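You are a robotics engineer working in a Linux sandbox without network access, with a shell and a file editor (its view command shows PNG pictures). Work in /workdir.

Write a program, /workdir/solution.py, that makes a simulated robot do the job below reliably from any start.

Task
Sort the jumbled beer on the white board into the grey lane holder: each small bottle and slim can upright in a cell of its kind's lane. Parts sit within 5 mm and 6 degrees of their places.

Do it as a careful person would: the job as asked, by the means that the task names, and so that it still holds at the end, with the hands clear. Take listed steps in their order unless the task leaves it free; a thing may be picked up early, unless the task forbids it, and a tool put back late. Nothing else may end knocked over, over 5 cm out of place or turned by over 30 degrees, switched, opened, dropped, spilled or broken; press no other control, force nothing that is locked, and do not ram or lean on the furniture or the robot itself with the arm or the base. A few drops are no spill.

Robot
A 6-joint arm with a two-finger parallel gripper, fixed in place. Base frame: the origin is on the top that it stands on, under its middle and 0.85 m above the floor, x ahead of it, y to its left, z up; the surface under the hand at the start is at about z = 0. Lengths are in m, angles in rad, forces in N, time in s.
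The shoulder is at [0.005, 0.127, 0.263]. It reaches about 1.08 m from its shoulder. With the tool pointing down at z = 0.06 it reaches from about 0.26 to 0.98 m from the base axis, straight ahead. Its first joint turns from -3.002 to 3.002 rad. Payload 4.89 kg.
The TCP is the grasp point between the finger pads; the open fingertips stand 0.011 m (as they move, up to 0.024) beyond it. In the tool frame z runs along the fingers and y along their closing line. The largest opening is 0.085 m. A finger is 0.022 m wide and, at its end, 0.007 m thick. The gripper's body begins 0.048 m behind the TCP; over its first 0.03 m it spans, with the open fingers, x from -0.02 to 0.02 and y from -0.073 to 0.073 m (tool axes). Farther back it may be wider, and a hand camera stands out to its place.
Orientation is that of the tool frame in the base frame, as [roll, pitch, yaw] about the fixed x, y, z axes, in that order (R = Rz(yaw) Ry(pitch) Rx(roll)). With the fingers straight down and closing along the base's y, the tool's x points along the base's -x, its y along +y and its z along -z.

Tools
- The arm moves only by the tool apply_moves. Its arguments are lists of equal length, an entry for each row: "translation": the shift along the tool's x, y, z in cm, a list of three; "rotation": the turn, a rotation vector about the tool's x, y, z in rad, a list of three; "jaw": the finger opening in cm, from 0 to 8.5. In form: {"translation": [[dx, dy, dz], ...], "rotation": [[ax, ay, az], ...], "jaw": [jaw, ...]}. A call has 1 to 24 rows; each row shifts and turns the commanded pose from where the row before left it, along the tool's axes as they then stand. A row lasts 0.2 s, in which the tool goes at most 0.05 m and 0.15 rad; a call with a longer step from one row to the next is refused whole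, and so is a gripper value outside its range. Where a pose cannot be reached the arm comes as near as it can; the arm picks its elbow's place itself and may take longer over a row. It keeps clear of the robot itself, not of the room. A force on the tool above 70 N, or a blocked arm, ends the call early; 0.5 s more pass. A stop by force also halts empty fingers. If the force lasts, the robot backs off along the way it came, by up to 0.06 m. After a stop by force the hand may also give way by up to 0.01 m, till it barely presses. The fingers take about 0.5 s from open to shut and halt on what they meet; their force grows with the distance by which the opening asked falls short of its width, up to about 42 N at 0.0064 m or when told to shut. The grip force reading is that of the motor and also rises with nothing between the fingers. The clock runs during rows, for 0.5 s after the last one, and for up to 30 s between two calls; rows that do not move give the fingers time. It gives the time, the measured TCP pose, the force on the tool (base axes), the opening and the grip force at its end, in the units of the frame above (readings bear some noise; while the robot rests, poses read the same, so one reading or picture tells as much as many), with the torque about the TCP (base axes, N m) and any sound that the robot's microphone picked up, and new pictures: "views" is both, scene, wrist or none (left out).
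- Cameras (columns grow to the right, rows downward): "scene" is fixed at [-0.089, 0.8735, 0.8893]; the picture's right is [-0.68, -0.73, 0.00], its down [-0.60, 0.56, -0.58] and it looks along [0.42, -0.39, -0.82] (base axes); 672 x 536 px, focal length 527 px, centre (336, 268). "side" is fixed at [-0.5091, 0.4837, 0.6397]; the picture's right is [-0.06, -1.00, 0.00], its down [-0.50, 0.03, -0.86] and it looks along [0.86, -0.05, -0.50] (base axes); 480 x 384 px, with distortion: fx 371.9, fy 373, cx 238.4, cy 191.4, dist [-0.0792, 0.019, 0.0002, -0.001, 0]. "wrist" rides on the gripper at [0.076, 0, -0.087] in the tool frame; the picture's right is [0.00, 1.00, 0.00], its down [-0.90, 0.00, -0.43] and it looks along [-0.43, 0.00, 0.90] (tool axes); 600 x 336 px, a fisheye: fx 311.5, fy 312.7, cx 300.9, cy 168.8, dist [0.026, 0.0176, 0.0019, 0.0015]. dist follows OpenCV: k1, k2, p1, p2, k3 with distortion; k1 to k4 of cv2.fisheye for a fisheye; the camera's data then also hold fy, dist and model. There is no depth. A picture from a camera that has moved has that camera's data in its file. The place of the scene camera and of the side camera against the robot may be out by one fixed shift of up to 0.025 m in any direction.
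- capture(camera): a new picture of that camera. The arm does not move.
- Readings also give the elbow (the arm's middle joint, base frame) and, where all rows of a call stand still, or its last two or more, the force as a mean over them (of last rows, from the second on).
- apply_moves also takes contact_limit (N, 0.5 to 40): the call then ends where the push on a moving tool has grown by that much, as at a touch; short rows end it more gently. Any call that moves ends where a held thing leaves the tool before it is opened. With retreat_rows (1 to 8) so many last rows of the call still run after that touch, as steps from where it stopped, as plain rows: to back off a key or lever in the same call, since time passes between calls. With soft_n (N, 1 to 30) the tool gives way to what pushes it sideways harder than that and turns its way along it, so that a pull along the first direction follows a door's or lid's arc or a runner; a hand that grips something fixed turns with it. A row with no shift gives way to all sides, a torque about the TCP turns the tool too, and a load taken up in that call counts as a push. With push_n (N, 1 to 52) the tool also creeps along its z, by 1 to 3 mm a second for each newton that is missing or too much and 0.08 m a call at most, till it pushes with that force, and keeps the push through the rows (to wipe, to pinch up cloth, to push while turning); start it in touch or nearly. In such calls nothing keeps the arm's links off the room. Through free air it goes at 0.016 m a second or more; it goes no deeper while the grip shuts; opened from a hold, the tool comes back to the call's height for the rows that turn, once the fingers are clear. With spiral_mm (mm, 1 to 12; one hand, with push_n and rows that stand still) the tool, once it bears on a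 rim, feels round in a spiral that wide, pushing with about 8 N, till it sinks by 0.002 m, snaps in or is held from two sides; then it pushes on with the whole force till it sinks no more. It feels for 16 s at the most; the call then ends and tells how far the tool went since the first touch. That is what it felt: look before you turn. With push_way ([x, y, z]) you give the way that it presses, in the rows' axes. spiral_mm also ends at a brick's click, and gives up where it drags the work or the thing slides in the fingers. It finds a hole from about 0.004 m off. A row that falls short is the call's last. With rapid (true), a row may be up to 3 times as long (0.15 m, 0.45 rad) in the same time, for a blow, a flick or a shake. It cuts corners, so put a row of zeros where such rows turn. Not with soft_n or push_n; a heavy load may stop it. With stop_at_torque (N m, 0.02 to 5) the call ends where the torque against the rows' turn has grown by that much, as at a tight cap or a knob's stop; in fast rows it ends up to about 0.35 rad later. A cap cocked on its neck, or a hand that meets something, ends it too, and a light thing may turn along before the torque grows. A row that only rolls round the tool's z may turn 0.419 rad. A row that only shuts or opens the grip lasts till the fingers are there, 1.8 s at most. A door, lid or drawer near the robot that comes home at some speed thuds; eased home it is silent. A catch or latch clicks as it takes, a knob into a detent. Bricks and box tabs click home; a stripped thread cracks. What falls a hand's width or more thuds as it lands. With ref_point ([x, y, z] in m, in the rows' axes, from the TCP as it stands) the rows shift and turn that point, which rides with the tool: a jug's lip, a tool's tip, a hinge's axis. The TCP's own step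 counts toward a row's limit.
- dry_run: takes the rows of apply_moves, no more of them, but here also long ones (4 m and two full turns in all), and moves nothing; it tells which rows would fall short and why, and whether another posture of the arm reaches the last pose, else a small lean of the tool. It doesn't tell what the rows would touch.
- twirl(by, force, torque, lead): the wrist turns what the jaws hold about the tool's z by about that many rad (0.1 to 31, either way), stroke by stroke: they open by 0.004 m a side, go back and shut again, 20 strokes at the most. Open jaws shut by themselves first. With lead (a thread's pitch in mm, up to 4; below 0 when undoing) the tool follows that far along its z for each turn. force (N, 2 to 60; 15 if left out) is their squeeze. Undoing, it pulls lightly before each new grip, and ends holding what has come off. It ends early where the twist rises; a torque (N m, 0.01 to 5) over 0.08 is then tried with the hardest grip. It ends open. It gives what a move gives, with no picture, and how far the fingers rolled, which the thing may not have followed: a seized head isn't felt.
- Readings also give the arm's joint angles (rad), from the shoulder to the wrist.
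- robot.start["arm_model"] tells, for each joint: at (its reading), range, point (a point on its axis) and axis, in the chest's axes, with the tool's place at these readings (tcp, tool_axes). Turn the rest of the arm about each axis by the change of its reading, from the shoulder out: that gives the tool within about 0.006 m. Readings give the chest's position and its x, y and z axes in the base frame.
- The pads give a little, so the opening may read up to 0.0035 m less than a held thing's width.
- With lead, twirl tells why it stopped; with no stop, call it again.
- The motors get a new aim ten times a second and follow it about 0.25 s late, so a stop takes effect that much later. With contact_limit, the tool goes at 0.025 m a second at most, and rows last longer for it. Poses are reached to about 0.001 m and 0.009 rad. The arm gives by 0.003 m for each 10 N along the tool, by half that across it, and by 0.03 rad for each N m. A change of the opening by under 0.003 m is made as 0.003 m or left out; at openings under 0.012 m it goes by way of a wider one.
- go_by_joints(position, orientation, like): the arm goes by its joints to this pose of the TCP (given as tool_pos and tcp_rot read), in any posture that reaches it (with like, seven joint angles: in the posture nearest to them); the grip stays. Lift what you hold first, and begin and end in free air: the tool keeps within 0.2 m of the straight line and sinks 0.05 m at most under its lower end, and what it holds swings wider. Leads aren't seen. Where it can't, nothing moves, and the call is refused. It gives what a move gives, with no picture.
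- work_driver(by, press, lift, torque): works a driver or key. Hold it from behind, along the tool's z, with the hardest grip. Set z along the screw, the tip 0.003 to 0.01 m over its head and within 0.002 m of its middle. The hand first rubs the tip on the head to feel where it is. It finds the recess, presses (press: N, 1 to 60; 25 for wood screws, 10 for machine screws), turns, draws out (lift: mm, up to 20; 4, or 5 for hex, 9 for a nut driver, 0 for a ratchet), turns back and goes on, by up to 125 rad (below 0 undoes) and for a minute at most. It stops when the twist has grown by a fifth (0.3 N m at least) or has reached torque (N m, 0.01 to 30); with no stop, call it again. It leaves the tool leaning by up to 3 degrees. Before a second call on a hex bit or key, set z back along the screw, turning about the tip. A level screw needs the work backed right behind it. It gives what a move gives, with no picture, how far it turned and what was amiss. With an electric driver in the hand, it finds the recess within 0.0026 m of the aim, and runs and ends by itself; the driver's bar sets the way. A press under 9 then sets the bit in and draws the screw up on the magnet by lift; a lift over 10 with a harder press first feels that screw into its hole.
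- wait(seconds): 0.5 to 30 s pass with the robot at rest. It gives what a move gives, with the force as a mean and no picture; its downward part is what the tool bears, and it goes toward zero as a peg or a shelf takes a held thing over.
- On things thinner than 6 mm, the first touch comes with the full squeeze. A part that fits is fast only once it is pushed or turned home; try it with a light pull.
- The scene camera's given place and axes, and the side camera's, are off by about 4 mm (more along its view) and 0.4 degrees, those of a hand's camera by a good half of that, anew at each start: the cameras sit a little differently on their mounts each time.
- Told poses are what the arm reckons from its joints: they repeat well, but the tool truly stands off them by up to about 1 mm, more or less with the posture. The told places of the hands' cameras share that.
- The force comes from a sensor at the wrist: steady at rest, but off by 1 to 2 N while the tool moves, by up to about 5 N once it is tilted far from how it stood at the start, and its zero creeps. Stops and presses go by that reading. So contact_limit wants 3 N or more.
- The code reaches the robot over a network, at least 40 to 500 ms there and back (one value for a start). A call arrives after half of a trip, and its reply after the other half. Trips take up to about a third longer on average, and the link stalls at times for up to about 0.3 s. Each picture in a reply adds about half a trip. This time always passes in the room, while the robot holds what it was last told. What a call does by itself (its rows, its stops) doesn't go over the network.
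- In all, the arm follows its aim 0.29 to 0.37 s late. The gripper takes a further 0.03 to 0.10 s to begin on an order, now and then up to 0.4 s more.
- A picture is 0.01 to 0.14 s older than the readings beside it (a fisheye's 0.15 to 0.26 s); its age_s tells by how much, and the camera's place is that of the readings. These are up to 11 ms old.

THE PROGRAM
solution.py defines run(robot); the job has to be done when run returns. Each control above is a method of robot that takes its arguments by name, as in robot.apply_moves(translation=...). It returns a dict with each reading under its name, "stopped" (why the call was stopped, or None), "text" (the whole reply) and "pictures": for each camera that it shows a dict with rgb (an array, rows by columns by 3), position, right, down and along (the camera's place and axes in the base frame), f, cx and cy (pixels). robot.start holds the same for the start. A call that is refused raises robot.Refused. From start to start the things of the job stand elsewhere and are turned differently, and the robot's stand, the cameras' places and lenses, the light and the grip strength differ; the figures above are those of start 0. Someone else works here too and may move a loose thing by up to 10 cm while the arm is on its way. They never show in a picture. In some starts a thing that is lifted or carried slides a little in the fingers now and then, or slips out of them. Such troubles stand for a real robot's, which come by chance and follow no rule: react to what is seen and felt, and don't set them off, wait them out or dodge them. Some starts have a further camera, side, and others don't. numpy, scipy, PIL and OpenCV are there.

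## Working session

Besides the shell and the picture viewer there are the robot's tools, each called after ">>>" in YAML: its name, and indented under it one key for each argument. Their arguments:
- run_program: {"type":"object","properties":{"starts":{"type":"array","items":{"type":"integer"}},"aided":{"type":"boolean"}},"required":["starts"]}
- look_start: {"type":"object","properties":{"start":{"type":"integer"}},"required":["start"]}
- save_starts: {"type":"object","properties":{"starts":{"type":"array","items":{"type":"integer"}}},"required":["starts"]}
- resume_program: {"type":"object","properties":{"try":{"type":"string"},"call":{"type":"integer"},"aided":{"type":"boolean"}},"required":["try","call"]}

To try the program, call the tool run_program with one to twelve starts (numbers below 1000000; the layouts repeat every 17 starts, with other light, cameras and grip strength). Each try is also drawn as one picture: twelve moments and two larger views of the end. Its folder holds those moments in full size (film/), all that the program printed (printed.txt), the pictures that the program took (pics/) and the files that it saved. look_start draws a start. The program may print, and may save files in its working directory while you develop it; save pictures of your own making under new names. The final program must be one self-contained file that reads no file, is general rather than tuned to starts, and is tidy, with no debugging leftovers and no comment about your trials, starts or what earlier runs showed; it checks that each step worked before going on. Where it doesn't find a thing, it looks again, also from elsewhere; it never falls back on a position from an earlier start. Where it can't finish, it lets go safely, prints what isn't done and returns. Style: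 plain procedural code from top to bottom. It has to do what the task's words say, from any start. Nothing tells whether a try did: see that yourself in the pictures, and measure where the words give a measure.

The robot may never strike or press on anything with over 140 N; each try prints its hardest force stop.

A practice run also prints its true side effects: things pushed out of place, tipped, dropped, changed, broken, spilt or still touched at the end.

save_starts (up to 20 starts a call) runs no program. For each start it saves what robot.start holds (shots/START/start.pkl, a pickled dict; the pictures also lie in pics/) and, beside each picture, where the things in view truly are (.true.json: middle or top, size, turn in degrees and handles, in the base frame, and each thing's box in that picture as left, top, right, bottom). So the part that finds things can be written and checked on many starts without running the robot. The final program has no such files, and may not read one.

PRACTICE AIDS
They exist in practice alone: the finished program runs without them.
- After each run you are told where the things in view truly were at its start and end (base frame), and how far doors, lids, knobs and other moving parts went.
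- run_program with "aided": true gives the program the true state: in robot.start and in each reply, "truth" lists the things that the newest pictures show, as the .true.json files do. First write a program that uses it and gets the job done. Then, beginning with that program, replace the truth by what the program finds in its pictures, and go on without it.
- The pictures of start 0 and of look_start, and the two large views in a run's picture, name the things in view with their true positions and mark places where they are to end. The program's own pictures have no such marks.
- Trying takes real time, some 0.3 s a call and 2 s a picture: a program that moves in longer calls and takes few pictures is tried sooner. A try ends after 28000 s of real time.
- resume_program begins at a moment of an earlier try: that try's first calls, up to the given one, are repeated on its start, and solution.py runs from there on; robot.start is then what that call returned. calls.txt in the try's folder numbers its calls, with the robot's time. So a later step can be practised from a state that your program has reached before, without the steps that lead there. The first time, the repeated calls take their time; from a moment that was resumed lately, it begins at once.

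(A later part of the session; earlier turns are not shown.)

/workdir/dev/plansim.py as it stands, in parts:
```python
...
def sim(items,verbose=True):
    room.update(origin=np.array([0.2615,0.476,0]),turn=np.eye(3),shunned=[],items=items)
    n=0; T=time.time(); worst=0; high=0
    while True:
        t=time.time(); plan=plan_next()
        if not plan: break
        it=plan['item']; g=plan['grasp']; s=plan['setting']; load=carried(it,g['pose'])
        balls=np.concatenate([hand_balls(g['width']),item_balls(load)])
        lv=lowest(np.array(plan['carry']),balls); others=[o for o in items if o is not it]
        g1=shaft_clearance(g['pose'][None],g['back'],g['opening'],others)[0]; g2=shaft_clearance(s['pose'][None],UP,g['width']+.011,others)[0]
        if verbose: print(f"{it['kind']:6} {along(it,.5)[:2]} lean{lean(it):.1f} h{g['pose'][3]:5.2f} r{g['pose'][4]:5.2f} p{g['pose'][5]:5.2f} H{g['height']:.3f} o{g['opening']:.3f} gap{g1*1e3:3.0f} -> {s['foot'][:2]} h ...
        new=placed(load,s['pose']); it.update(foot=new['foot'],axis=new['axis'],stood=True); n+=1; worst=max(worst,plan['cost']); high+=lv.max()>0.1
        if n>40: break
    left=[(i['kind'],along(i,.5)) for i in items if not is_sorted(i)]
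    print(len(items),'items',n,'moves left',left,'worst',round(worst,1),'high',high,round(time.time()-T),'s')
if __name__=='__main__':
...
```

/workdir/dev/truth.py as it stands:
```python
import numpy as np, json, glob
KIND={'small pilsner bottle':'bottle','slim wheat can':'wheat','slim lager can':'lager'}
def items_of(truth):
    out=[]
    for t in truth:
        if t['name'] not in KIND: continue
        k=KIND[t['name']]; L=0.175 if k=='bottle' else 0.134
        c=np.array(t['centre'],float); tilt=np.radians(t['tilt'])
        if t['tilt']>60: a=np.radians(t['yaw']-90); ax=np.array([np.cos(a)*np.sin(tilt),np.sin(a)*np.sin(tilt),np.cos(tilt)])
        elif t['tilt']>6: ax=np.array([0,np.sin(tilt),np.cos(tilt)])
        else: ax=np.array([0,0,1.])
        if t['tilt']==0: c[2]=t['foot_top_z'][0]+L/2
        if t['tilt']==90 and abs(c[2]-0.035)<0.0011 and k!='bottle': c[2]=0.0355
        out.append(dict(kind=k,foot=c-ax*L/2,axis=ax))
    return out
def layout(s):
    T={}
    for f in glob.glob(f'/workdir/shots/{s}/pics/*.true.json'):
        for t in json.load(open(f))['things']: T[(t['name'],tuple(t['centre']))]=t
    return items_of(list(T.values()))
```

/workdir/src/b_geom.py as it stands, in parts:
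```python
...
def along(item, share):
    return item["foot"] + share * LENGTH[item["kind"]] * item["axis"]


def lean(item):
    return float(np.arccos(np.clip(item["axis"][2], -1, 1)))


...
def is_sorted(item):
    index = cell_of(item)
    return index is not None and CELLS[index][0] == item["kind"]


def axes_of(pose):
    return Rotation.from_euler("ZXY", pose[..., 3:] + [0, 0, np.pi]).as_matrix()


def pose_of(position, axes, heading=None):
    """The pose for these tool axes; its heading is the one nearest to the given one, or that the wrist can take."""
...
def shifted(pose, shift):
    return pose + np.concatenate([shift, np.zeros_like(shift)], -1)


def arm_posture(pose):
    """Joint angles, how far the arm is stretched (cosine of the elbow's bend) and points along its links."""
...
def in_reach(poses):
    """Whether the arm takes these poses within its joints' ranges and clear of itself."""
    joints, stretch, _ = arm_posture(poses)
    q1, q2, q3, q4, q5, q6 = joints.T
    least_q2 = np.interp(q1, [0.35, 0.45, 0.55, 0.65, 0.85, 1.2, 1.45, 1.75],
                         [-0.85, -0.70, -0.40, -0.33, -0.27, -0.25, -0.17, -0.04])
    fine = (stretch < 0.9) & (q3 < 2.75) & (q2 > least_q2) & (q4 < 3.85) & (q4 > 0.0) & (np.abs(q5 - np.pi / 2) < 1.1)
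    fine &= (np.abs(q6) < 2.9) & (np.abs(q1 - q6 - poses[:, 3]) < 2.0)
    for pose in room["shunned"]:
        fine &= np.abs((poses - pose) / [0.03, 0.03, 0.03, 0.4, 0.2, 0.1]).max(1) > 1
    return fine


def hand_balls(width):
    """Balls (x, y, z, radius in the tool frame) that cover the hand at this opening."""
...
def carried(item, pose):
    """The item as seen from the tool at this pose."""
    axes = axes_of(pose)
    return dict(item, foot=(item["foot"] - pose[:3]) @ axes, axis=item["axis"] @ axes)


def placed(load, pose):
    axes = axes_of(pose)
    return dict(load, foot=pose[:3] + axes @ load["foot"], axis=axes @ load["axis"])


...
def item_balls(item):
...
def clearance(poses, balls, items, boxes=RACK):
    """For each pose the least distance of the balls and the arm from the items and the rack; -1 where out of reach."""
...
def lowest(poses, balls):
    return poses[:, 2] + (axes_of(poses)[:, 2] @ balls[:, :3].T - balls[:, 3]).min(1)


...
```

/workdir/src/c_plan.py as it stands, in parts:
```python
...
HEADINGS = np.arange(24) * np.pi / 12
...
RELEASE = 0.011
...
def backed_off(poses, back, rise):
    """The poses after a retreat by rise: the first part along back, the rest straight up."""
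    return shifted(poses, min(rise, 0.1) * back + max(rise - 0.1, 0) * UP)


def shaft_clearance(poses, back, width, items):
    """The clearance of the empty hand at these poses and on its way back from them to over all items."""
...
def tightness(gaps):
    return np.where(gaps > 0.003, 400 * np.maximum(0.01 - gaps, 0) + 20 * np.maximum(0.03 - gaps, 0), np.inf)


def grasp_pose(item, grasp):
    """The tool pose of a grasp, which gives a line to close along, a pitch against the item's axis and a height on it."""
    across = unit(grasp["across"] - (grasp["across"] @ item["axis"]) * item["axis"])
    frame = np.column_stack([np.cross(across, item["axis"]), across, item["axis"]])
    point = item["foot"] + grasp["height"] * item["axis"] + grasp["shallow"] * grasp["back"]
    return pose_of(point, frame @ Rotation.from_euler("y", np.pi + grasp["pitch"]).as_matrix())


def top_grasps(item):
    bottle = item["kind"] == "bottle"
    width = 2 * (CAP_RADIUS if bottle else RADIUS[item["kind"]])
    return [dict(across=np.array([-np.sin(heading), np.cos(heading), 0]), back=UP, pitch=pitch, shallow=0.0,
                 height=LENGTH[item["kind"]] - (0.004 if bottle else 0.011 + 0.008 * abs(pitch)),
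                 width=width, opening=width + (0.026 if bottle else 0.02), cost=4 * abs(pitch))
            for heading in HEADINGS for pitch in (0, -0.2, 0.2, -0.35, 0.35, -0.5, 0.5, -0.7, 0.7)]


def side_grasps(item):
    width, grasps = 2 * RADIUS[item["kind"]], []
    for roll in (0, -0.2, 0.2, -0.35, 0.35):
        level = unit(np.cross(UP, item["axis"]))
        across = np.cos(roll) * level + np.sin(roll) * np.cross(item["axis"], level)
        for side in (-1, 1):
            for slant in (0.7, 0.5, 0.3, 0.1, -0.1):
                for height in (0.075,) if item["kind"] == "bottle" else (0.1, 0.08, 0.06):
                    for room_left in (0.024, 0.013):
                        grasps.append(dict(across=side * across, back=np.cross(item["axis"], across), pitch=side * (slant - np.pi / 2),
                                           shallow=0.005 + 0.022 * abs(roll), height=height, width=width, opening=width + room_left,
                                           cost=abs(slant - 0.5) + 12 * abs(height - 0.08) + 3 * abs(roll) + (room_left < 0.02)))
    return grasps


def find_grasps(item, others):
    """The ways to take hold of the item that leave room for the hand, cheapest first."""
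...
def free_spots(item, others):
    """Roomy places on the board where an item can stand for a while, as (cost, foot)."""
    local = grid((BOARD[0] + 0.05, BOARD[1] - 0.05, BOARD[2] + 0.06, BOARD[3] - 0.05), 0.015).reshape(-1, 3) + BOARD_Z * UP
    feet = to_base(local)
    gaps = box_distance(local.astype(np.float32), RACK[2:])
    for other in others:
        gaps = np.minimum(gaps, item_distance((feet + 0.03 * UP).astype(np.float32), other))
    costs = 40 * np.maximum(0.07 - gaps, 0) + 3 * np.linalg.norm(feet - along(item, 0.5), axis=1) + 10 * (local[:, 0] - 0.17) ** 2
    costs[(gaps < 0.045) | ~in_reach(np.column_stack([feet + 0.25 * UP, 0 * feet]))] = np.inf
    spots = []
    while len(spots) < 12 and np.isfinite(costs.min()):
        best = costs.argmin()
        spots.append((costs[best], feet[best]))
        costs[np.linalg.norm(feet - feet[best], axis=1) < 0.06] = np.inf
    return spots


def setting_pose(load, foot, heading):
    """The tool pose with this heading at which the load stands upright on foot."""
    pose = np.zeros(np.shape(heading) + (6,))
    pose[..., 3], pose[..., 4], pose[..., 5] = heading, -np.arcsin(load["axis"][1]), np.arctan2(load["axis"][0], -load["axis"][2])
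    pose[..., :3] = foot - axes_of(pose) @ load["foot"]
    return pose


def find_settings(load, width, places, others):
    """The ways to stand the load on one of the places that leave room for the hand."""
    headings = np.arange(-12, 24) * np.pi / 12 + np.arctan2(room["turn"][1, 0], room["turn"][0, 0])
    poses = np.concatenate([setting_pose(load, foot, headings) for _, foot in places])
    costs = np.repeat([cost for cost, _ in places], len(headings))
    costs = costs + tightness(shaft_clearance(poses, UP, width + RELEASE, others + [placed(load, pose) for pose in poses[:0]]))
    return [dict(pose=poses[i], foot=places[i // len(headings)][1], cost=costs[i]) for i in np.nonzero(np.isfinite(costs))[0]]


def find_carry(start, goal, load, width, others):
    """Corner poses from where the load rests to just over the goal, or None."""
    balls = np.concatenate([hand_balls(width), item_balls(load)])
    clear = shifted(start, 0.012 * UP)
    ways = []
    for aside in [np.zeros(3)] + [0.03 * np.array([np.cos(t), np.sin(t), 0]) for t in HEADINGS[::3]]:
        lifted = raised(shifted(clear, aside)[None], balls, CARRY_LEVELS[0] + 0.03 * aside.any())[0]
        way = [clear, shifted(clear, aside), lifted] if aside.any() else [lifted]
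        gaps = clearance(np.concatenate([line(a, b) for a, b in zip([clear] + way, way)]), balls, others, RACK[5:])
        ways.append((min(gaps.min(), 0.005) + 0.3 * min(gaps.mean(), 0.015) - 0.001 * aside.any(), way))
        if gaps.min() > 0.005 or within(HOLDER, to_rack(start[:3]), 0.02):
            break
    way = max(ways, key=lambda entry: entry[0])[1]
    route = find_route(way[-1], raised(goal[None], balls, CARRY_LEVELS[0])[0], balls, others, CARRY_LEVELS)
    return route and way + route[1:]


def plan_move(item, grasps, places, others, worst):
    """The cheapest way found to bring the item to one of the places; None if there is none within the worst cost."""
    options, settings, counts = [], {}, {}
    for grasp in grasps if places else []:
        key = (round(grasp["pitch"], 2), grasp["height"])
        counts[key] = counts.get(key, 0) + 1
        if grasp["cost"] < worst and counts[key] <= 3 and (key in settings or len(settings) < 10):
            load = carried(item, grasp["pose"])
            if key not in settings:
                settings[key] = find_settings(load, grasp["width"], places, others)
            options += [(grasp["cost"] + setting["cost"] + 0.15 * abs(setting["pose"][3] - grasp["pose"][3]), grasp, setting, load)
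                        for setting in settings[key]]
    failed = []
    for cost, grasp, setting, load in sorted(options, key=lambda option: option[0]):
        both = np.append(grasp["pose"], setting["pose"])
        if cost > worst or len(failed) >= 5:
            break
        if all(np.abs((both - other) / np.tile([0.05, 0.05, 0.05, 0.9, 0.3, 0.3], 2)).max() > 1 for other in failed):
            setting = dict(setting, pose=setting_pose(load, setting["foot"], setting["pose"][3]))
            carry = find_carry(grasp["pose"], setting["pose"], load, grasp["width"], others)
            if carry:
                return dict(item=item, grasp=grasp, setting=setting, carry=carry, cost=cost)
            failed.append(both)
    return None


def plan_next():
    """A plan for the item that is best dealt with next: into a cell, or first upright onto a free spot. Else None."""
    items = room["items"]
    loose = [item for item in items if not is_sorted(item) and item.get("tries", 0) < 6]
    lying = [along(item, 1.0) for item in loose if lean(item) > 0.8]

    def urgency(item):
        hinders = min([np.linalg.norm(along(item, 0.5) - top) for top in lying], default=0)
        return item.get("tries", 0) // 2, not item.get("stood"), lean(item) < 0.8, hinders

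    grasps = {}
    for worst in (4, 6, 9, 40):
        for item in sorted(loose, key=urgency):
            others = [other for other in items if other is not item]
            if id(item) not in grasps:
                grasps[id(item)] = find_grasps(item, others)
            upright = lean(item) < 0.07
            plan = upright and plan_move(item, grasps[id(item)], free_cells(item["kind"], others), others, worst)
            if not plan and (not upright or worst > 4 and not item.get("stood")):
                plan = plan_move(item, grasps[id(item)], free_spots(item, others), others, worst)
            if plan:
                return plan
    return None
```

```bash
cd /workdir && sed -i 's/heading, -np.arcsin(load/heading, np.arcsin(load/; s/ + \[placed(load, pose) for pose in poses\[:0\]\]//' src/c_plan.py && cat > /tmp/dbg.py <<'E'
exec(open('/workdir/dev/plansim.py').read().split("if __name__")[0])
items=layout(0)
room.update(origin=np.array([0.2615,0.476,0]),turn=np.eye(3),shunned=[],items=items)
it=[i for i in items if abs(along(i,.5)[1]-0.777)<0.01][0]
G=find_grasps(it,[]); print(len(G))
for g in G[:5]: print(g['pose'],g['cost'])
for g in side_grasps(it)[:60:6]:
    p=grasp_pose(it,g); P=np.array([backed_off(p,g['back'],r) for r in (0,.05,.1,.17,.2)])
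    print(p,clearance(P,hand_balls(g['opening']),[it]),arm_posture(p)[0])
E
python3 /tmp/dbg.py
```

```text
50
[ 0.174  0.79   0.04   1.449 -0.     0.1  ] 0.7578422966599465
[ 0.174  0.79   0.04   1.449  0.    -0.1  ] 0.9578420731425286
[ 0.171  0.77   0.04   1.449 -0.     0.1  ] 0.9978422966599465
[ 0.176  0.81   0.04   1.449  0.    -0.1  ] 1.1978420731425286
[ 0.171  0.77   0.04   1.449  0.    -0.1  ] 1.1978422966599465
[ 0.176  0.81   0.04  -1.693  0.    -0.7  ] [-1. -1. -1. -1. -1.] [1.294 1.541 0.    0.847 1.67  3.023]
[ 0.176  0.81   0.04  -1.693  0.    -0.5  ] [-1. -1. -1. -1. -1.] [1.287 1.526 0.    1.032 1.648 3.   ]
[ 0.176  0.81   0.04  -1.693  0.    -0.3  ] [-1. -1. -1. -1. -1.] [1.279 1.252 0.565 1.521 1.621 2.979]
[ 0.176  0.81   0.04  -1.693  0.    -0.1  ] [-1. -1. -1. -1. -1.] [1.269 1.093 0.919 1.913 1.589 2.963]
[ 0.176  0.81   0.04  -1.693 -0.     0.1  ] [-1. -1. -1. -1. -1.] [1.258 1.003 1.163 2.264 1.552 2.952]
[ 0.176  0.81   0.04   1.449 -0.     0.7  ] [-1. -1. -1. -1. -1.] [ 1.294  1.541  0.     0.847  1.67  -0.119]
[ 0.176  0.81   0.04   1.449 -0.     0.5  ] [-1. -1. -1. -1. -1.] [ 1.287  1.526  0.     1.032  1.648 -0.142]
[ 0.176  0.81   0.04   1.449 -0.     0.3  ] [-0.046 -0.046 -0.046 -1.    -1.   ] [ 1.279  1.252  0.565  1.521  1.621 -0.162]
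[ 0.176  0.81   0.04   1.449 -0.     0.1  ] [0.001 0.001 0.001 0.001 0.001] [ 1.269  1.093  0.919  1.913  1.589 -0.178]
[ 0.176  0.81   0.04   1.449  0.    -0.1  ] [0.012 0.028 0.028 0.028 0.028] [ 1.258  1.003  1.163  2.264  1.552 -0.189]
```

```bash
cd /workdir && cat > /tmp/dbg.py <<'E'
exec(open('/workdir/dev/plansim.py').read().split("if __name__")[0])
items=layout(0)
sim(items,False)
it=[i for i in items if not is_sorted(i)][0]; others=[o for o in items if o is not it]
G=find_grasps(it,others); print(len(G))
S=free_spots(it,others); print(S)
for g in G[:4]:
    load=carried(it,g['pose']); st=sorted(find_settings(load,g['width'],S,others),key=lambda s:s['cost'])
    print(g['pose'],g['cost'],len(st))
    for s in st[:3]: print('   ',s['pose'],s['cost'],find_carry(g['pose'],s['pose'],load,g['width'],others))
    balls=np.concatenate([hand_balls(g['width']),item_balls(load)])
    print(clearance(np.array([shifted(g['pose'],z*UP) for z in (0.012,.04,.08,.12,.16,.2)]),balls,others))
E
python3 /tmp/dbg.py
```

```text
16 items 20 moves left [('lager', array([0.172, 0.777, 0.035]))] worst 3.2 high 2 9 s
38
[(np.float64(0.5630892110661987), array([0.29 , 0.775, 0.009])), (np.float64(0.5974180328632307), array([0.23 , 0.775, 0.009])), (np.float64(0.6077147038973036), array([0.35 , 0.79 , 0.009])), (np.float64(0.6938349907009421), array([0.395, 0.745, 0.009])), (np.float64(1.041018537303495), array([0.44 , 0.7  , 0.009])), (np.float64(1.1071757224575893), array([0.44 , 0.64 , 0.009])), (np.float64(1.2017307241385682), array([0.44 , 0.58 , 0.009])), (np.float64(1.3174935103835295), array([0.44 , 0.52 , 0.009])), (np.float64(1.4082164439060756), array([0.335, 0.73 , 0.009])), (np.float64(1.448575663541379), array([0.44 , 0.46 , 0.009])), (np.float64(1.5741220350837697), array([0.185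, 0.73 , 0.009])), (np.float64(1.5906496737202647), array([0.44 , 0.4  , 0.009]))]
[ 0.174  0.79   0.04   1.449 -0.     0.1  ] 0.7578422966599465 0
[0.012 0.013 0.013 0.013 0.013 0.013]
[ 0.174  0.79   0.04   1.449  0.    -0.1  ] 0.9578420731425286 0
[0.012 0.02  0.026 0.026 0.026 0.026]
[ 0.171  0.77   0.04   1.449 -0.     0.1  ] 0.9978422966599465 0
[0.012 0.025 0.026 0.026 0.026 0.026]
[ 0.176  0.81   0.04   1.449  0.    -0.1  ] 1.1978420731425286 0
[0.012 0.026 0.026 0.026 0.026 0.026]
```

```bash
cd /workdir && cat > /tmp/dbg.py <<'E'
exec(open('/workdir/dev/plansim.py').read().split("if __name__")[0])
items=layout(0)
room.update(origin=np.array([0.2615,0.476,0]),turn=np.eye(3),shunned=[],items=items)
it=[i for i in items if abs(along(i,.5)[1]-0.777)<0.01][0]
G=find_grasps(it,[]); print(len(G))
print(sorted({(round(g['pitch'],2),round(g['pose'][3],2),round(g['pose'][5],2)) for g in G}))
g=G[0]; load=carried(it,g['pose']); print(load)
for foot in ([.44,.4,.009],[.44,.7,.009]):
  for h in np.arange(-6,12)*np.pi/6:
    p=setting_pose(load,np.array(foot),h)
    print(p,clearance(p[None],hand_balls(.064),[]),arm_posture(p)[0])
E
python3 /tmp/dbg.py
```

```text
50
[(-1.67, np.float64(1.45), np.float64(-0.1)), (-1.47, np.float64(1.45), np.float64(0.1)), (-1.27, np.float64(1.45), np.float64(0.3)), (1.67, np.float64(-1.69), np.float64(0.1))]
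{'kind': 'lager', 'foot': array([0.079, 0.   , 0.013]), 'axis': array([-0.995,  0.   , -0.1  ])}
[ 0.445  0.4    0.089 -3.142  0.    -1.471] [-1.] [ 0.387  1.174  0.977  0.688  1.186 -3.101]
[ 0.444  0.402  0.089 -2.618  0.    -1.471] [-1.] [ 0.552  1.312  0.676  0.518  1.542 -3.139]
[ 0.442  0.404  0.089 -2.094  0.    -1.471] [-1.] [0.714 1.318 0.663 0.517 1.902 3.107]
[ 0.44   0.405  0.089 -1.571  0.    -1.471] [-1.] [0.859 1.185 0.954 0.7   2.278 3.056]
[ 0.438  0.404  0.089 -1.047  0.    -1.471] [-1.] [0.971 0.998 1.379 1.034 2.684 2.936]
[ 0.436  0.402  0.089 -0.524  0.    -1.471] [-1.] [1.015 1.064 1.909 3.284 3.037 1.259]
[ 0.435  0.4    0.089  0.     0.    -1.471] [-1.] [0.924 1.227 1.957 4.59  2.488 0.131]
[ 0.436  0.398  0.089  0.524  0.    -1.471] [-1.] [0.601 1.277 2.182 4.929 1.648 0.008]
[ 0.438  0.396  0.089  1.047  0.    -1.471] [-1.] [ 0.194  1.286  2.206  4.912  0.723 -0.114]
[ 0.44   0.395  0.089  1.571  0.    -1.471] [-1.] [ 0.052  1.115  2.239  3.835  0.113 -1.087]
[ 0.442  0.396  0.089  2.094  0.    -1.471] [-1.] [ 0.104  0.814  1.831  1.315  0.431 -2.922]
[ 0.444  0.398  0.089  2.618  0.    -1.471] [-1.] [ 0.231  0.992  1.386  0.944  0.821 -3.048]
[ 0.445  0.4    0.089  3.142  0.    -1.471] [-1.] [ 0.387  1.174  0.977  0.688  1.186 -3.101]
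[ 0.444  0.402  0.089  3.665  0.    -1.471] [-1.] [ 0.552  1.312  0.676  0.518  1.542 -3.139]
[ 0.442  0.404  0.089  4.189  0.    -1.471] [-1.] [0.714 1.318 0.663 0.517 1.902 3.107]
[ 0.44   0.405  0.089  4.712  0.    -1.471] [-1.] [0.859 1.185 0.954 0.7   2.278 3.056]
[ 0.438  0.404  0.089  5.236  0.    -1.471] [-1.] [0.971 0.998 1.379 1.034 2.684 2.936]
[ 0.436  0.402  0.089  5.76   0.    -1.471] [-1.] [1.015 1.064 1.909 3.284 3.037 1.259]
[ 0.445  0.7    0.089 -3.142  0.    -1.471] [-1.] [ 0.698  1.626  0.     0.185  0.877 -3.058]
[ 0.444  0.702  0.089 -2.618  0.    -1.471] [-1.] [ 0.814  1.621  0.     0.155  1.282 -3.112]
[ 0.442  0.704  0.089 -2.094  0.    -1.471] [-1.] [0.938 1.62  0.    0.15  1.679 3.131]
[ 0.44   0.705  0.089 -1.571  0.    -1.471] [-1.] [1.057 1.621 0.    0.165 2.082 3.085]
[ 0.438  0.704  0.089 -1.047  0.    -1.471] [-1.] [1.155 1.626 0.    0.224 2.504 3.006]
[ 0.436  0.702  0.089 -0.524  0.    -1.471] [-1.] [1.21  1.361 0.612 0.956 2.951 2.596]
[ 0.435  0.7    0.089  0.     0.    -1.471] [-1.] [1.192 1.444 0.999 3.748 2.751 0.246]
[ 0.436  0.698  0.089  0.524  0.    -1.471] [-1.] [1.064 1.315 1.398 4.168 2.108 0.06 ]
[ 0.438  0.696  0.089  1.047  0.    -1.471] [-1.] [ 0.839  1.273  1.564  4.305  1.364 -0.021]
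[ 0.44   0.695  0.089  1.571  0.    -1.471] [-1.] [ 0.646  1.301  1.446  4.153  0.652 -0.132]
[ 0.442  0.696  0.089  2.094  0.    -1.471] [-1.] [ 0.577  1.231  1.381  3.099  0.113 -1.081]
[ 0.444  0.698  0.089  2.618  0.    -1.471] [-1.] [ 0.609  1.415  0.464  0.54   0.449 -2.932]
[ 0.445  0.7    0.089  3.142  0.    -1.471] [-1.] [ 0.698  1.626  0.     0.185  0.877 -3.058]
[ 0.444  0.702  0.089  3.665  0.    -1.471] [-1.] [ 0.814  1.621  0.     0.155  1.282 -3.112]
[ 0.442  0.704  0.089  4.189  0.    -1.471] [-1.] [0.938 1.62  0.    0.15  1.679 3.131]
[ 0.44   0.705  0.089  4.712  0.    -1.471] [-1.] [1.057 1.621 0.    0.165 2.082 3.085]
[ 0.438  0.704  0.089  5.236  0.    -1.471] [-1.] [1.155 1.626 0.    0.224 2.504 3.006]
[ 0.436  0.702  0.089  5.76   0.    -1.471] [-1.] [1.21  1.361 0.612 0.956 2.951 2.596]
```

```bash
cd /workdir && python3 - <<'E'
s=open('dev/truth.py').read()
s=s.replace("        elif t['tilt']>6","        if t['tilt']>60:\n            if np.hypot(c[0]-.172,c[1]-.777)<.02 and ax[1]>0: ax=-ax\n        elif t['tilt']>6")
open('dev/truth.py','w').write(s)
s=open('src/b_geom.py').read()
s=s.replace("np.abs(q6) < 2.9)","np.abs(q6) < 2.98)")
open('src/b_geom.py','w').write(s)
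s=open('src/c_plan.py').read()
s=s.replace('''def find_carry(''','''def find_layings(load, grasp, places, others):
    """The ways to lay a lying load down again on one of the places, so that it is easy to stand up from there."""
    item, ways = placed(load, grasp["pose"]), []
    for cost, foot in places:
        for turn in np.arange(-11, 12) * np.pi / 12:
            pose = grasp["pose"] + [0, 0, 0, turn, 0, 0]
            pose[:3] += foot + RADIUS[item["kind"]] * UP - along(placed(load, pose), 0.5)
            axis = axes_of(pose) @ load["axis"]
            retake = pose_of(foot + 0.033 * UP, axes_of(np.array([0, 0, 0, np.arctan2(axis[1], axis[0]), 0, 0.6])))
            ways.append(dict(pose=pose, retake=retake, foot=placed(load, pose)["foot"], cost=cost))
    poses, retakes = (np.array([way[key] for way in ways]) for key in ("pose", "retake"))
    costs = tightness(clearance(poses, item_balls(load), others, RACK[2:]))
    costs += tightness(shaft_clearance(poses, UP, grasp["width"] + RELEASE, others)) + tightness(shaft_clearance(retakes, UP, 0.077, others))
    return [dict(way, cost=way["cost"] + cost) for way, cost in zip(ways, costs) if np.isfinite(cost)]


def find_carry(''')
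s=s.replace("def plan_move(item, grasps, places, others, worst):","def plan_move(item, grasps, places, others, worst, lay=False):")
s=s.replace('''        key = (round(grasp["pitch"], 2), grasp["height"])''','''        key = (round(grasp["pitch"], 2), grasp["height"], lay and id(grasp))''')
s=s.replace('''settings[key] = find_settings(load, grasp["width"], places, others)''','''settings[key] = find_layings(load, grasp, places, others) if lay else find_settings(load, grasp["width"], places, others)''')
s=s.replace('''            setting = dict(setting, pose=setting_pose(load, setting["foot"], setting["pose"][3]))
''','''            if not lay:
                setting = dict(setting, pose=setting_pose(load, setting["foot"], setting["pose"][3]))
''')
s=s.replace("carry=carry, cost=cost)","carry=carry, cost=cost, lay=lay)")
s=s.replace('''            if plan:
                return plan
    return None
''','''            if not plan and worst > 9 and lean(item) > 0.8:
                plan = plan_move(item, grasps[id(item)], free_spots(item, others), others, worst, lay=True)
            if plan:
                return plan
    return None
''')
open('src/c_plan.py','w').write(s)
E
python3 dev/plansim.py v 0 | cut -c1-150; (python3 dev/plansim.py q 1 2 3 4 5 6 7 8 > /tmp/a.txt &  python3 dev/plansim.py q 9 10 11 12 13 14 15 16 > /tmp/b.txt; wait; cat /tmp/a.txt /tmp/b.txt)
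```

```text
lager  [0.436 0.627] lean1.6 h-1.47 r 0.00 p 0.70 H0.080 o0.077 gap 14 -> [0.44  0.625] h 0.26 p-0.87 gap 28 cost 1.2 n2 lev0.050 0.3s
lager  [0.44  0.625] lean0.0 h 0.52 r 0.00 p 0.00 H0.123 o0.073 gap 33 -> [0.198 0.373] h 0.52 p-0.00 gap 68 cost 0.0 n3 lev0.085 0.5s
lager  [0.172 0.777] lean1.6 h-1.69 r 0.20 p 0.70 H0.100 o0.077 gap 11 -> [0.44 0.64] h 0.52 p-0.87 gap 32 cost 2.9 n4 lev0.085 0.3s
lager  [0.44 0.64] lean0.0 h 0.79 r 0.00 p 0.00 H0.123 o0.073 gap 31 -> [0.262 0.373] h 0.00 p-0.00 gap 34 cost 0.1 n3 lev0.085 0.4s
wheat  [0.174 0.175] lean1.6 h 1.71 r-0.20 p 0.70 H0.100 o0.077 gap 10 -> [0.44 0.61] h 2.09 p-0.87 gap 48 cost 3.2 n7 lev0.168 0.5s
wheat  [0.44 0.61] lean0.0 h-0.00 r 0.00 p 0.00 H0.123 o0.073 gap 36 -> [0.198 0.507] h 0.00 p-0.00 gap 46 cost 0.0 n3 lev0.085 0.4s
wheat  [0.424 0.472] lean1.6 h-1.68 r 0.00 p-0.70 H0.080 o0.077 gap 13 -> [0.44  0.475] h-1.05 p 0.87 gap 33 cost 1.0 n2 lev0.050 0.6s
wheat  [0.44  0.475] lean0.0 h 0.79 r 0.00 p-0.00 H0.123 o0.073 gap 77 -> [0.198 0.445] h 1.57 p-0.00 gap 33 cost 0.1 n3 lev0.085 0.4s
bottle [0.436 0.207] lean0.0 h 1.31 r 0.00 p 0.00 H0.171 o0.055 gap 31 -> [0.198 0.578] h 1.31 p-0.00 gap 35 cost 0.0 n4 lev0.085 0.8s
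lager  [0.436 0.32 ] lean1.6 h 1.41 r 0.00 p-0.10 H0.080 o0.077 gap 16 -> [0.44  0.325] h 1.57 p 1.47 gap 33 cost 1.1 n2 lev0.050 0.3s
lager  [0.44  0.325] lean0.0 h 1.57 r 0.00 p 0.20 H0.121 o0.073 gap 84 -> [0.198 0.31 ] h 1.57 p 0.20 gap 20 cost 1.0 n3 lev0.085 0.3s
bottle [0.422 0.845] lean0.0 h 1.57 r 0.00 p-0.20 H0.171 o0.055 gap 33 -> [0.198 0.641] h 1.57 p-0.20 gap 33 cost 0.8 n7 lev0.085 0.4s
bottle [0.354 0.741] lean0.0 h 0.00 r 0.00 p-0.00 H0.171 o0.055 gap 57 -> [0.262 0.578] h 0.00 p-0.00 gap 35 cost 0.0 n2 lev0.050 0.3s
wheat  [0.302 0.82 ] lean1.6 h 0.05 r 0.20 p 0.50 H0.080 o0.077 gap 11 -> [0.44 0.64] h 1.57 p-1.07 gap 28 cost 2.1 n6 lev0.168 0.4s
wheat  [0.44 0.64] lean0.0 h 0.79 r 0.00 p-0.00 H0.123 o0.073 gap 31 -> [0.262 0.507] h 0.79 p-0.00 gap  8 cost 1.2 n3 lev0.085 0.3s
bottle [0.346 0.127] lean0.0 h-0.79 r 0.00 p-0.00 H0.171 o0.055 gap 32 -> [0.262 0.641] h-0.79 p-0.00 gap 20 cost 0.2 n8 lev0.168 0.5s
wheat  [0.442 0.735] lean0.0 h 0.79 r 0.00 p-0.00 H0.123 o0.073 gap 91 -> [0.262 0.445] h 0.79 p-0.00 gap  7 cost 1.5 n3 lev0.085 0.3s
wheat  [0.259 0.21 ] lean0.0 h 0.79 r 0.00 p-0.00 H0.123 o0.073 gap 23 -> [0.326 0.445] h 0.00 p-0.00 gap 26 cost 0.3 n3 lev0.085 0.3s
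wheat  [0.436 0.125] lean0.0 h 0.52 r 0.00 p-0.00 H0.123 o0.073 gap 14 -> [0.326 0.507] h 0.79 p-0.00 gap  7 cost 1.8 n3 lev0.050 0.2s
lager  [0.349 0.212] lean0.0 h 0.79 r 0.00 p-0.00 H0.123 o0.073 gap 21 -> [0.262 0.31 ] h 0.79 p-0.00 gap  7 cost 1.7 n2 lev0.050 0.3s
lager  [0.256 0.126] lean0.0 h-0.00 r 0.00 p 0.20 H0.121 o0.073 gap 26 -> [0.326 0.31 ] h 0.00 p 0.20 gap 30 cost 2.5 n3 lev0.085 0.2s
lager  [0.262 0.738] lean0.0 h-1.31 r 0.00 p 0.00 H0.123 o0.073 gap 44 -> [0.326 0.373] h-0.79 p-0.00 gap  7 cost 1.6 n4 lev0.050 0.3s
16 items 22 moves left [] worst 3.2 high 3 8 s
16 items 22 moves left [] worst 3.2 high 3 8 s
16 items 22 moves left [] worst 3.2 high 3 8 s
16 items 21 moves left [('bottle', array([0.417, 0.87 , 0.095]))] worst 4.0 high 4 8 s
16 items 22 moves left [] worst 3.2 high 3 8 s
16 items 22 moves left [] worst 3.5 high 2 8 s
16 items 22 moves left [] worst 2.9 high 1 8 s
16 items 22 moves left [] worst 4.1 high 4 8 s
16 items 22 moves left [] worst 3.2 high 3 8 s
16 items 22 moves left [] worst 3.4 high 3 8 s
16 items 21 moves left [('bottle', array([0.454, 0.87 , 0.095]))] worst 3.2 high 4 8 s
16 items 22 moves left [] worst 3.8 high 2 10 s
16 items 21 moves left [('bottle', array([0.419, 0.87 , 0.095]))] worst 3.2 high 4 9 s
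16 items 22 moves left [] worst 3.9 high 3 8 s
16 items 22 moves left [] worst 3.2 high 3 8 s
16 items 22 moves left [] worst 3.2 high 3 8 s
16 items 22 moves left [] worst 3.2 high 3 8 s
```

```bash
cd /workdir && python3 - <<'E'
s=open('src/c_plan.py').read()
a=s.index("def top_grasps"); b=s.index("def side_grasps")
s=s[:a]+'''def top_grasps(item):
    bottle, grasps = item["kind"] == "bottle", []
    width = 2 * (CAP_RADIUS if bottle else RADIUS[item["kind"]])
    for heading in HEADINGS:
        for pitch in (0, -0.2, 0.2, -0.35, 0.35, -0.5, 0.5, -0.7, 0.7):
            for depth in (0.004, -0.005) if bottle else (0.011 + 0.008 * abs(pitch),):
                grasps.append(dict(across=np.array([-np.sin(heading), np.cos(heading), 0]), back=UP, pitch=pitch, shallow=0.0,
                                   height=LENGTH[item["kind"]] - depth, width=width, opening=width + (0.026 if bottle else 0.02),
                                   cost=4 * abs(pitch) + 1.5 * (depth < 0)))
    return grasps


'''+s[b:]
s=s.replace('''            if carry:
                return''','''            cost += 30 * max(lowest(np.array(carry), item_balls(load)).max() - 0.09, 0) if carry else np.inf
            if cost <= worst:
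                return''')
s=s.replace("+ 3 * np.linalg.norm(feet - along(item, 0.5), axis=1)","+ 5 * np.linalg.norm(feet - along(item, 0.5), axis=1)")
open('src/c_plan.py','w').write(s)
E
python3 dev/plansim.py v 3 | cut -c1-150; (python3 dev/plansim.py q 0 1 2 4 5 6 7 8 > /tmp/a.txt &  python3 dev/plansim.py q 9 10 11 12 13 14 15 16 > /tmp/b.txt; wait; cat /tmp/a.txt /tmp/b.txt)
```

```text
lager  [0.436 0.627] lean1.6 h-1.47 r 0.00 p 0.70 H0.080 o0.077 gap 14 -> [0.44  0.625] h 0.26 p-0.87 gap 28 cost 1.2 n2 lev0.050 0.3s
lager  [0.44  0.625] lean0.0 h 0.52 r 0.00 p 0.00 H0.123 o0.073 gap 33 -> [0.198 0.373] h 0.52 p-0.00 gap 68 cost 0.0 n3 lev0.085 0.5s
lager  [0.172 0.777] lean1.6 h-1.69 r 0.20 p 0.70 H0.100 o0.077 gap 11 -> [0.185 0.775] h 0.26 p-0.87 gap 30 cost 3.1 n4 lev0.085 0.3s
lager  [0.185 0.775] lean0.0 h 3.14 r 0.00 p-0.00 H0.123 o0.073 gap 35 -> [0.262 0.373] h 3.14 p-0.00 gap 34 cost 0.0 n4 lev0.085 0.4s
lager  [0.436 0.32 ] lean1.6 h 1.41 r 0.00 p-0.10 H0.100 o0.077 gap 16 -> [0.425 0.235] h 1.83 p 1.47 gap 29 cost 1.5 n2 lev0.050 0.2s
lager  [0.425 0.235] lean0.0 h 1.83 r 0.00 p-0.00 H0.123 o0.073 gap 29 -> [0.262 0.31 ] h 1.57 p-0.00 gap 26 cost 0.1 n2 lev0.050 0.3s
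wheat  [0.424 0.472] lean1.6 h-1.68 r 0.00 p-0.70 H0.080 o0.077 gap 13 -> [0.44  0.475] h-1.31 p 0.87 gap 39 cost 1.0 n4 lev0.050 1.5s
wheat  [0.44  0.475] lean0.0 h-0.00 r 0.00 p-0.00 H0.123 o0.073 gap103 -> [0.198 0.507] h 0.00 p-0.00 gap 46 cost 0.0 n3 lev0.085 0.4s
bottle [0.354 0.741] lean0.0 h 1.31 r 0.00 p 0.00 H0.171 o0.055 gap 32 -> [0.198 0.578] h 1.31 p-0.00 gap 35 cost 0.0 n3 lev0.085 1.5s
wheat  [0.302 0.82 ] lean1.6 h 0.05 r 0.20 p 0.50 H0.080 o0.077 gap 11 -> [0.185 0.805] h 0.52 p-1.07 gap 15 cost 3.6 n5 lev0.125 0.3s
wheat  [0.185 0.805] lean0.0 h 1.57 r 0.00 p-0.00 H0.123 o0.073 gap 20 -> [0.198 0.445] h 1.57 p-0.00 gap 33 cost 0.2 n5 lev0.085 0.4s
wheat  [0.259 0.21 ] lean0.0 h-1.05 r 0.00 p 0.00 H0.123 o0.073 gap 25 -> [0.262 0.507] h 0.00 p-0.00 gap 26 cost 0.3 n4 lev0.085 1.2s
wheat  [0.174 0.175] lean1.6 h 1.71 r 0.00 p 0.70 H0.080 o0.077 gap 14 -> [0.41 0.22] h-1.05 p-0.87 gap 28 cost 3.3 n7 lev0.125 0.8s
wheat  [0.41 0.22] lean0.0 h 1.83 r 0.00 p 0.00 H0.123 o0.073 gap 22 -> [0.262 0.445] h 2.36 p-0.00 gap  7 cost 1.7 n3 lev0.085 0.3s
bottle [0.547 0.137] lean0.0 h-0.79 r 0.00 p-0.00 H0.171 o0.055 gap 33 -> [0.198 0.641] h-1.31 p-0.00 gap 29 cost 0.1 n4 lev0.085 0.5s
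bottle [0.335 0.145] lean0.0 h 0.00 r 0.00 p-0.00 H0.171 o0.055 gap 34 -> [0.262 0.578] h 0.00 p-0.00 gap 23 cost 0.1 n4 lev0.085 0.4s
wheat  [0.442 0.735] lean0.0 h 0.00 r 0.00 p-0.00 H0.123 o0.073 gap 52 -> [0.326 0.445] h 0.00 p-0.00 gap 26 cost 0.1 n3 lev0.050 0.4s
wheat  [0.436 0.125] lean0.0 h 0.52 r 0.00 p-0.00 H0.123 o0.073 gap 14 -> [0.326 0.507] h 0.79 p-0.00 gap  7 cost 1.8 n3 lev0.050 0.3s
lager  [0.541 0.302] lean0.0 h 0.00 r 0.00 p-0.00 H0.123 o0.073 gap 34 -> [0.425 0.235] h 0.00 p-0.00 gap 29 cost 0.7 n2 lev0.050 2.1s
lager  [0.425 0.235] lean0.0 h 1.83 r 0.00 p 0.20 H0.121 o0.073 gap 55 -> [0.198 0.31 ] h 0.79 p 0.20 gap  3 cost 4.2 n3 lev0.050 1.3s
lager  [0.256 0.126] lean0.0 h-0.00 r 0.00 p 0.20 H0.121 o0.073 gap 26 -> [0.326 0.31 ] h 0.00 p 0.20 gap 30 cost 2.5 n3 lev0.085 0.3s
lager  [0.262 0.738] lean0.0 h 0.52 r 0.00 p-0.00 H0.123 o0.073 gap 30 -> [0.326 0.373] h 0.79 p-0.00 gap  7 cost 2.6 n5 lev0.125 0.4s
bottle [0.417 0.87 ] lean0.2 h-1.57 r 0.00 p 0.53 H0.180 o0.055 gap  7 -> [0.425 0.79 ] h-1.57 p 0.70 gap 83 cost 6.7 n4 lev0.080 0.3s
bottle [0.425 0.79 ] lean0.0 h 0.79 r 0.00 p 0.00 H0.171 o0.055 gap 71 -> [0.262 0.641] h 0.79 p-0.00 gap 20 cost 0.2 n2 lev0.050 0.3s
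16 items 24 moves left [] worst 6.7 high 3 15 s
16 items 22 moves left [] worst 4.1 high 6 19 s
16 items 22 moves left [] worst 4.1 high 6 18 s
16 items 22 moves left [] worst 4.1 high 6 17 s
16 items 22 moves left [] worst 4.1 high 6 19 s
16 items 22 moves left [] worst 4.3 high 5 19 s
16 items 22 moves left [] worst 3.7 high 1 9 s
16 items 22 moves left [] worst 4.1 high 5 16 s
16 items 22 moves left [] worst 4.1 high 6 18 s
16 items 22 moves left [] worst 4.1 high 6 18 s
16 items 23 moves left [] worst 6.4 high 6 18 s
16 items 22 moves left [] worst 4.1 high 4 19 s
16 items 23 moves left [] worst 6.7 high 6 18 s
16 items 22 moves left [] worst 4.0 high 2 10 s
16 items 22 moves left [] worst 4.1 high 6 18 s
16 items 22 moves left [] worst 4.1 high 6 18 s
16 items 22 moves left [] worst 4.1 high 6 18 s
```

```bash
cd /workdir && sed -i 's/for pitch in (0, -0.2, 0.2,/for pitch in (0, -0.1, 0.1, -0.2, 0.2,/; s/cost += 30 \* max(lowest/cost += 15 * max(lowest/' src/c_plan.py && sed -i 's/high+=lv.max()>0.1$/high+=lv.max()>0.13; gmin=min(gmin,g1,g2)/; s/n=0; T=/gmin=1; n=0; T=/; s/,round(time.time()-T)/,"gmin",round(gmin*1e3,1),round(time.time()-T)/' dev/plansim.py && python3 dev/plansim.py v 0 | cut -c1-150; (python3 dev/plansim.py q 1 2 3 4 5 6 7 8 > /tmp/a.txt &  python3 dev/plansim.py q 9 10 11 12 13 14 15 16 > /tmp/b.txt; wait; cat /tmp/a.txt /tmp/b.txt)
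```

```text
lager  [0.436 0.627] lean1.6 h-1.47 r 0.00 p 0.70 H0.080 o0.077 gap 14 -> [0.44  0.625] h 0.26 p-0.87 gap 28 cost 1.2 n2 lev0.050 0.3s
lager  [0.44  0.625] lean0.0 h 1.05 r 0.00 p 0.00 H0.123 o0.073 gap 53 -> [0.198 0.373] h 1.05 p-0.00 gap 67 cost 0.0 n3 lev0.085 0.5s
lager  [0.172 0.777] lean1.6 h-1.69 r 0.20 p 0.70 H0.100 o0.077 gap 11 -> [0.185 0.775] h 0.26 p-0.87 gap 30 cost 3.1 n4 lev0.085 0.3s
lager  [0.185 0.775] lean0.0 h 0.00 r 0.00 p 0.00 H0.123 o0.073 gap 35 -> [0.262 0.373] h 0.00 p-0.00 gap 34 cost 0.0 n4 lev0.085 0.5s
wheat  [0.424 0.472] lean1.6 h-1.68 r 0.00 p-0.70 H0.080 o0.077 gap 13 -> [0.44  0.475] h-1.05 p 0.87 gap 33 cost 1.0 n2 lev0.050 0.8s
wheat  [0.44  0.475] lean0.0 h-0.00 r 0.00 p-0.00 H0.123 o0.073 gap 71 -> [0.198 0.507] h 0.00 p-0.00 gap 46 cost 0.0 n3 lev0.085 0.5s
bottle [0.436 0.207] lean0.0 h-1.83 r 0.00 p 0.00 H0.171 o0.055 gap 31 -> [0.198 0.578] h-1.83 p-0.00 gap 35 cost 0.0 n4 lev0.085 1.6s
lager  [0.436 0.32 ] lean1.6 h 1.41 r 0.00 p-0.10 H0.080 o0.077 gap 16 -> [0.44  0.325] h 1.57 p 1.47 gap 33 cost 1.1 n2 lev0.050 0.3s
lager  [0.44  0.325] lean0.0 h 1.31 r 0.00 p-0.00 H0.123 o0.073 gap 73 -> [0.262 0.31 ] h 1.57 p-0.00 gap 26 cost 0.1 n3 lev0.085 0.4s
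bottle [0.422 0.845] lean0.0 h-1.57 r-0.00 p 0.20 H0.171 o0.055 gap 33 -> [0.198 0.641] h-1.57 p 0.20 gap 33 cost 0.8 n7 lev0.085 1.4s
bottle [0.354 0.741] lean0.0 h 0.00 r 0.00 p-0.00 H0.171 o0.055 gap 57 -> [0.262 0.578] h 0.00 p-0.00 gap 35 cost 0.0 n2 lev0.050 1.3s
wheat  [0.302 0.82 ] lean1.6 h 0.05 r 0.20 p 0.50 H0.080 o0.077 gap 11 -> [0.44 0.64] h 1.57 p-1.07 gap 28 cost 3.8 n6 lev0.168 0.4s
wheat  [0.44 0.64] lean0.0 h 1.57 r 0.00 p 0.00 H0.123 o0.073 gap 61 -> [0.198 0.445] h 1.57 p-0.00 gap 33 cost 0.0 n3 lev0.085 0.5s
wheat  [0.259 0.21 ] lean0.0 h 0.79 r 0.00 p-0.00 H0.123 o0.073 gap 23 -> [0.262 0.507] h 0.79 p-0.00 gap  8 cost 2.5 n6 lev0.168 1.3s
wheat  [0.174 0.175] lean1.6 h 1.71 r 0.00 p 0.70 H0.080 o0.077 gap 14 -> [0.44 0.28] h-1.05 p-0.87 gap 29 cost 3.8 n7 lev0.168 1.6s
wheat  [0.44 0.28] lean0.0 h 1.05 r 0.00 p 0.00 H0.123 o0.073 gap 58 -> [0.262 0.445] h 0.79 p-0.00 gap  7 cost 1.5 n3 lev0.085 0.4s
bottle [0.346 0.127] lean0.0 h-0.79 r 0.00 p-0.00 H0.171 o0.055 gap 32 -> [0.262 0.641] h-0.79 p-0.00 gap 20 cost 1.4 n8 lev0.168 0.6s
wheat  [0.442 0.735] lean0.0 h 0.00 r 0.00 p-0.00 H0.123 o0.073 gap 87 -> [0.326 0.445] h 0.00 p-0.00 gap 26 cost 0.1 n3 lev0.050 0.3s
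wheat  [0.436 0.125] lean0.0 h-1.05 r 0.00 p 0.00 H0.123 o0.073 gap 14 -> [0.326 0.507] h-0.79 p-0.00 gap  7 cost 1.8 n3 lev0.050 0.3s
lager  [0.349 0.212] lean0.0 h 0.79 r 0.00 p 0.10 H0.122 o0.073 gap 31 -> [0.198 0.31 ] h 0.79 p 0.10 gap  5 cost 2.8 n3 lev0.050 0.3s
lager  [0.256 0.126] lean0.0 h 0.26 r 0.00 p 0.10 H0.122 o0.073 gap 10 -> [0.326 0.31 ] h 0.00 p 0.10 gap 29 cost 2.4 n3 lev0.085 0.3s
lager  [0.262 0.738] lean0.0 h-1.05 r 0.00 p 0.00 H0.123 o0.073 gap 33 -> [0.326 0.373] h-0.79 p-0.00 gap  7 cost 1.5 n4 lev0.050 0.3s
16 items 22 moves left [] worst 3.8 high 4 gmin 5.3 14 s
16 items 22 moves left [] worst 3.8 high 4 gmin 5.3 13 s
16 items 22 moves left [] worst 3.8 high 4 gmin 5.3 14 s
16 items 23 moves left [] worst 6.7 high 0 gmin 5.3 13 s
16 items 22 moves left [] worst 3.8 high 4 gmin 5.3 14 s
16 items 22 moves left [] worst 3.8 high 3 gmin 5.3 13 s
16 items 22 moves left [] worst 3.8 high 1 gmin 7.4 9 s
16 items 22 moves left [] worst 3.9 high 2 gmin 5.1 12 s
16 items 22 moves left [] worst 3.8 high 4 gmin 5.3 14 s
16 items 22 moves left [] worst 3.8 high 3 gmin 5.3 15 s
16 items 23 moves left [] worst 6.4 high 4 gmin 5.3 14 s
16 items 22 moves left [] worst 3.8 high 2 gmin 6.1 12 s
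16 items 23 moves left [] worst 6.7 high 4 gmin 5.3 14 s
16 items 22 moves left [] worst 3.6 high 2 gmin 6.1 11 s
16 items 22 moves left [] worst 3.8 high 4 gmin 5.3 13 s
16 items 22 moves left [] worst 3.8 high 4 gmin 5.3 14 s
16 items 22 moves left [] worst 3.8 high 4 gmin 5.3 14 s
```

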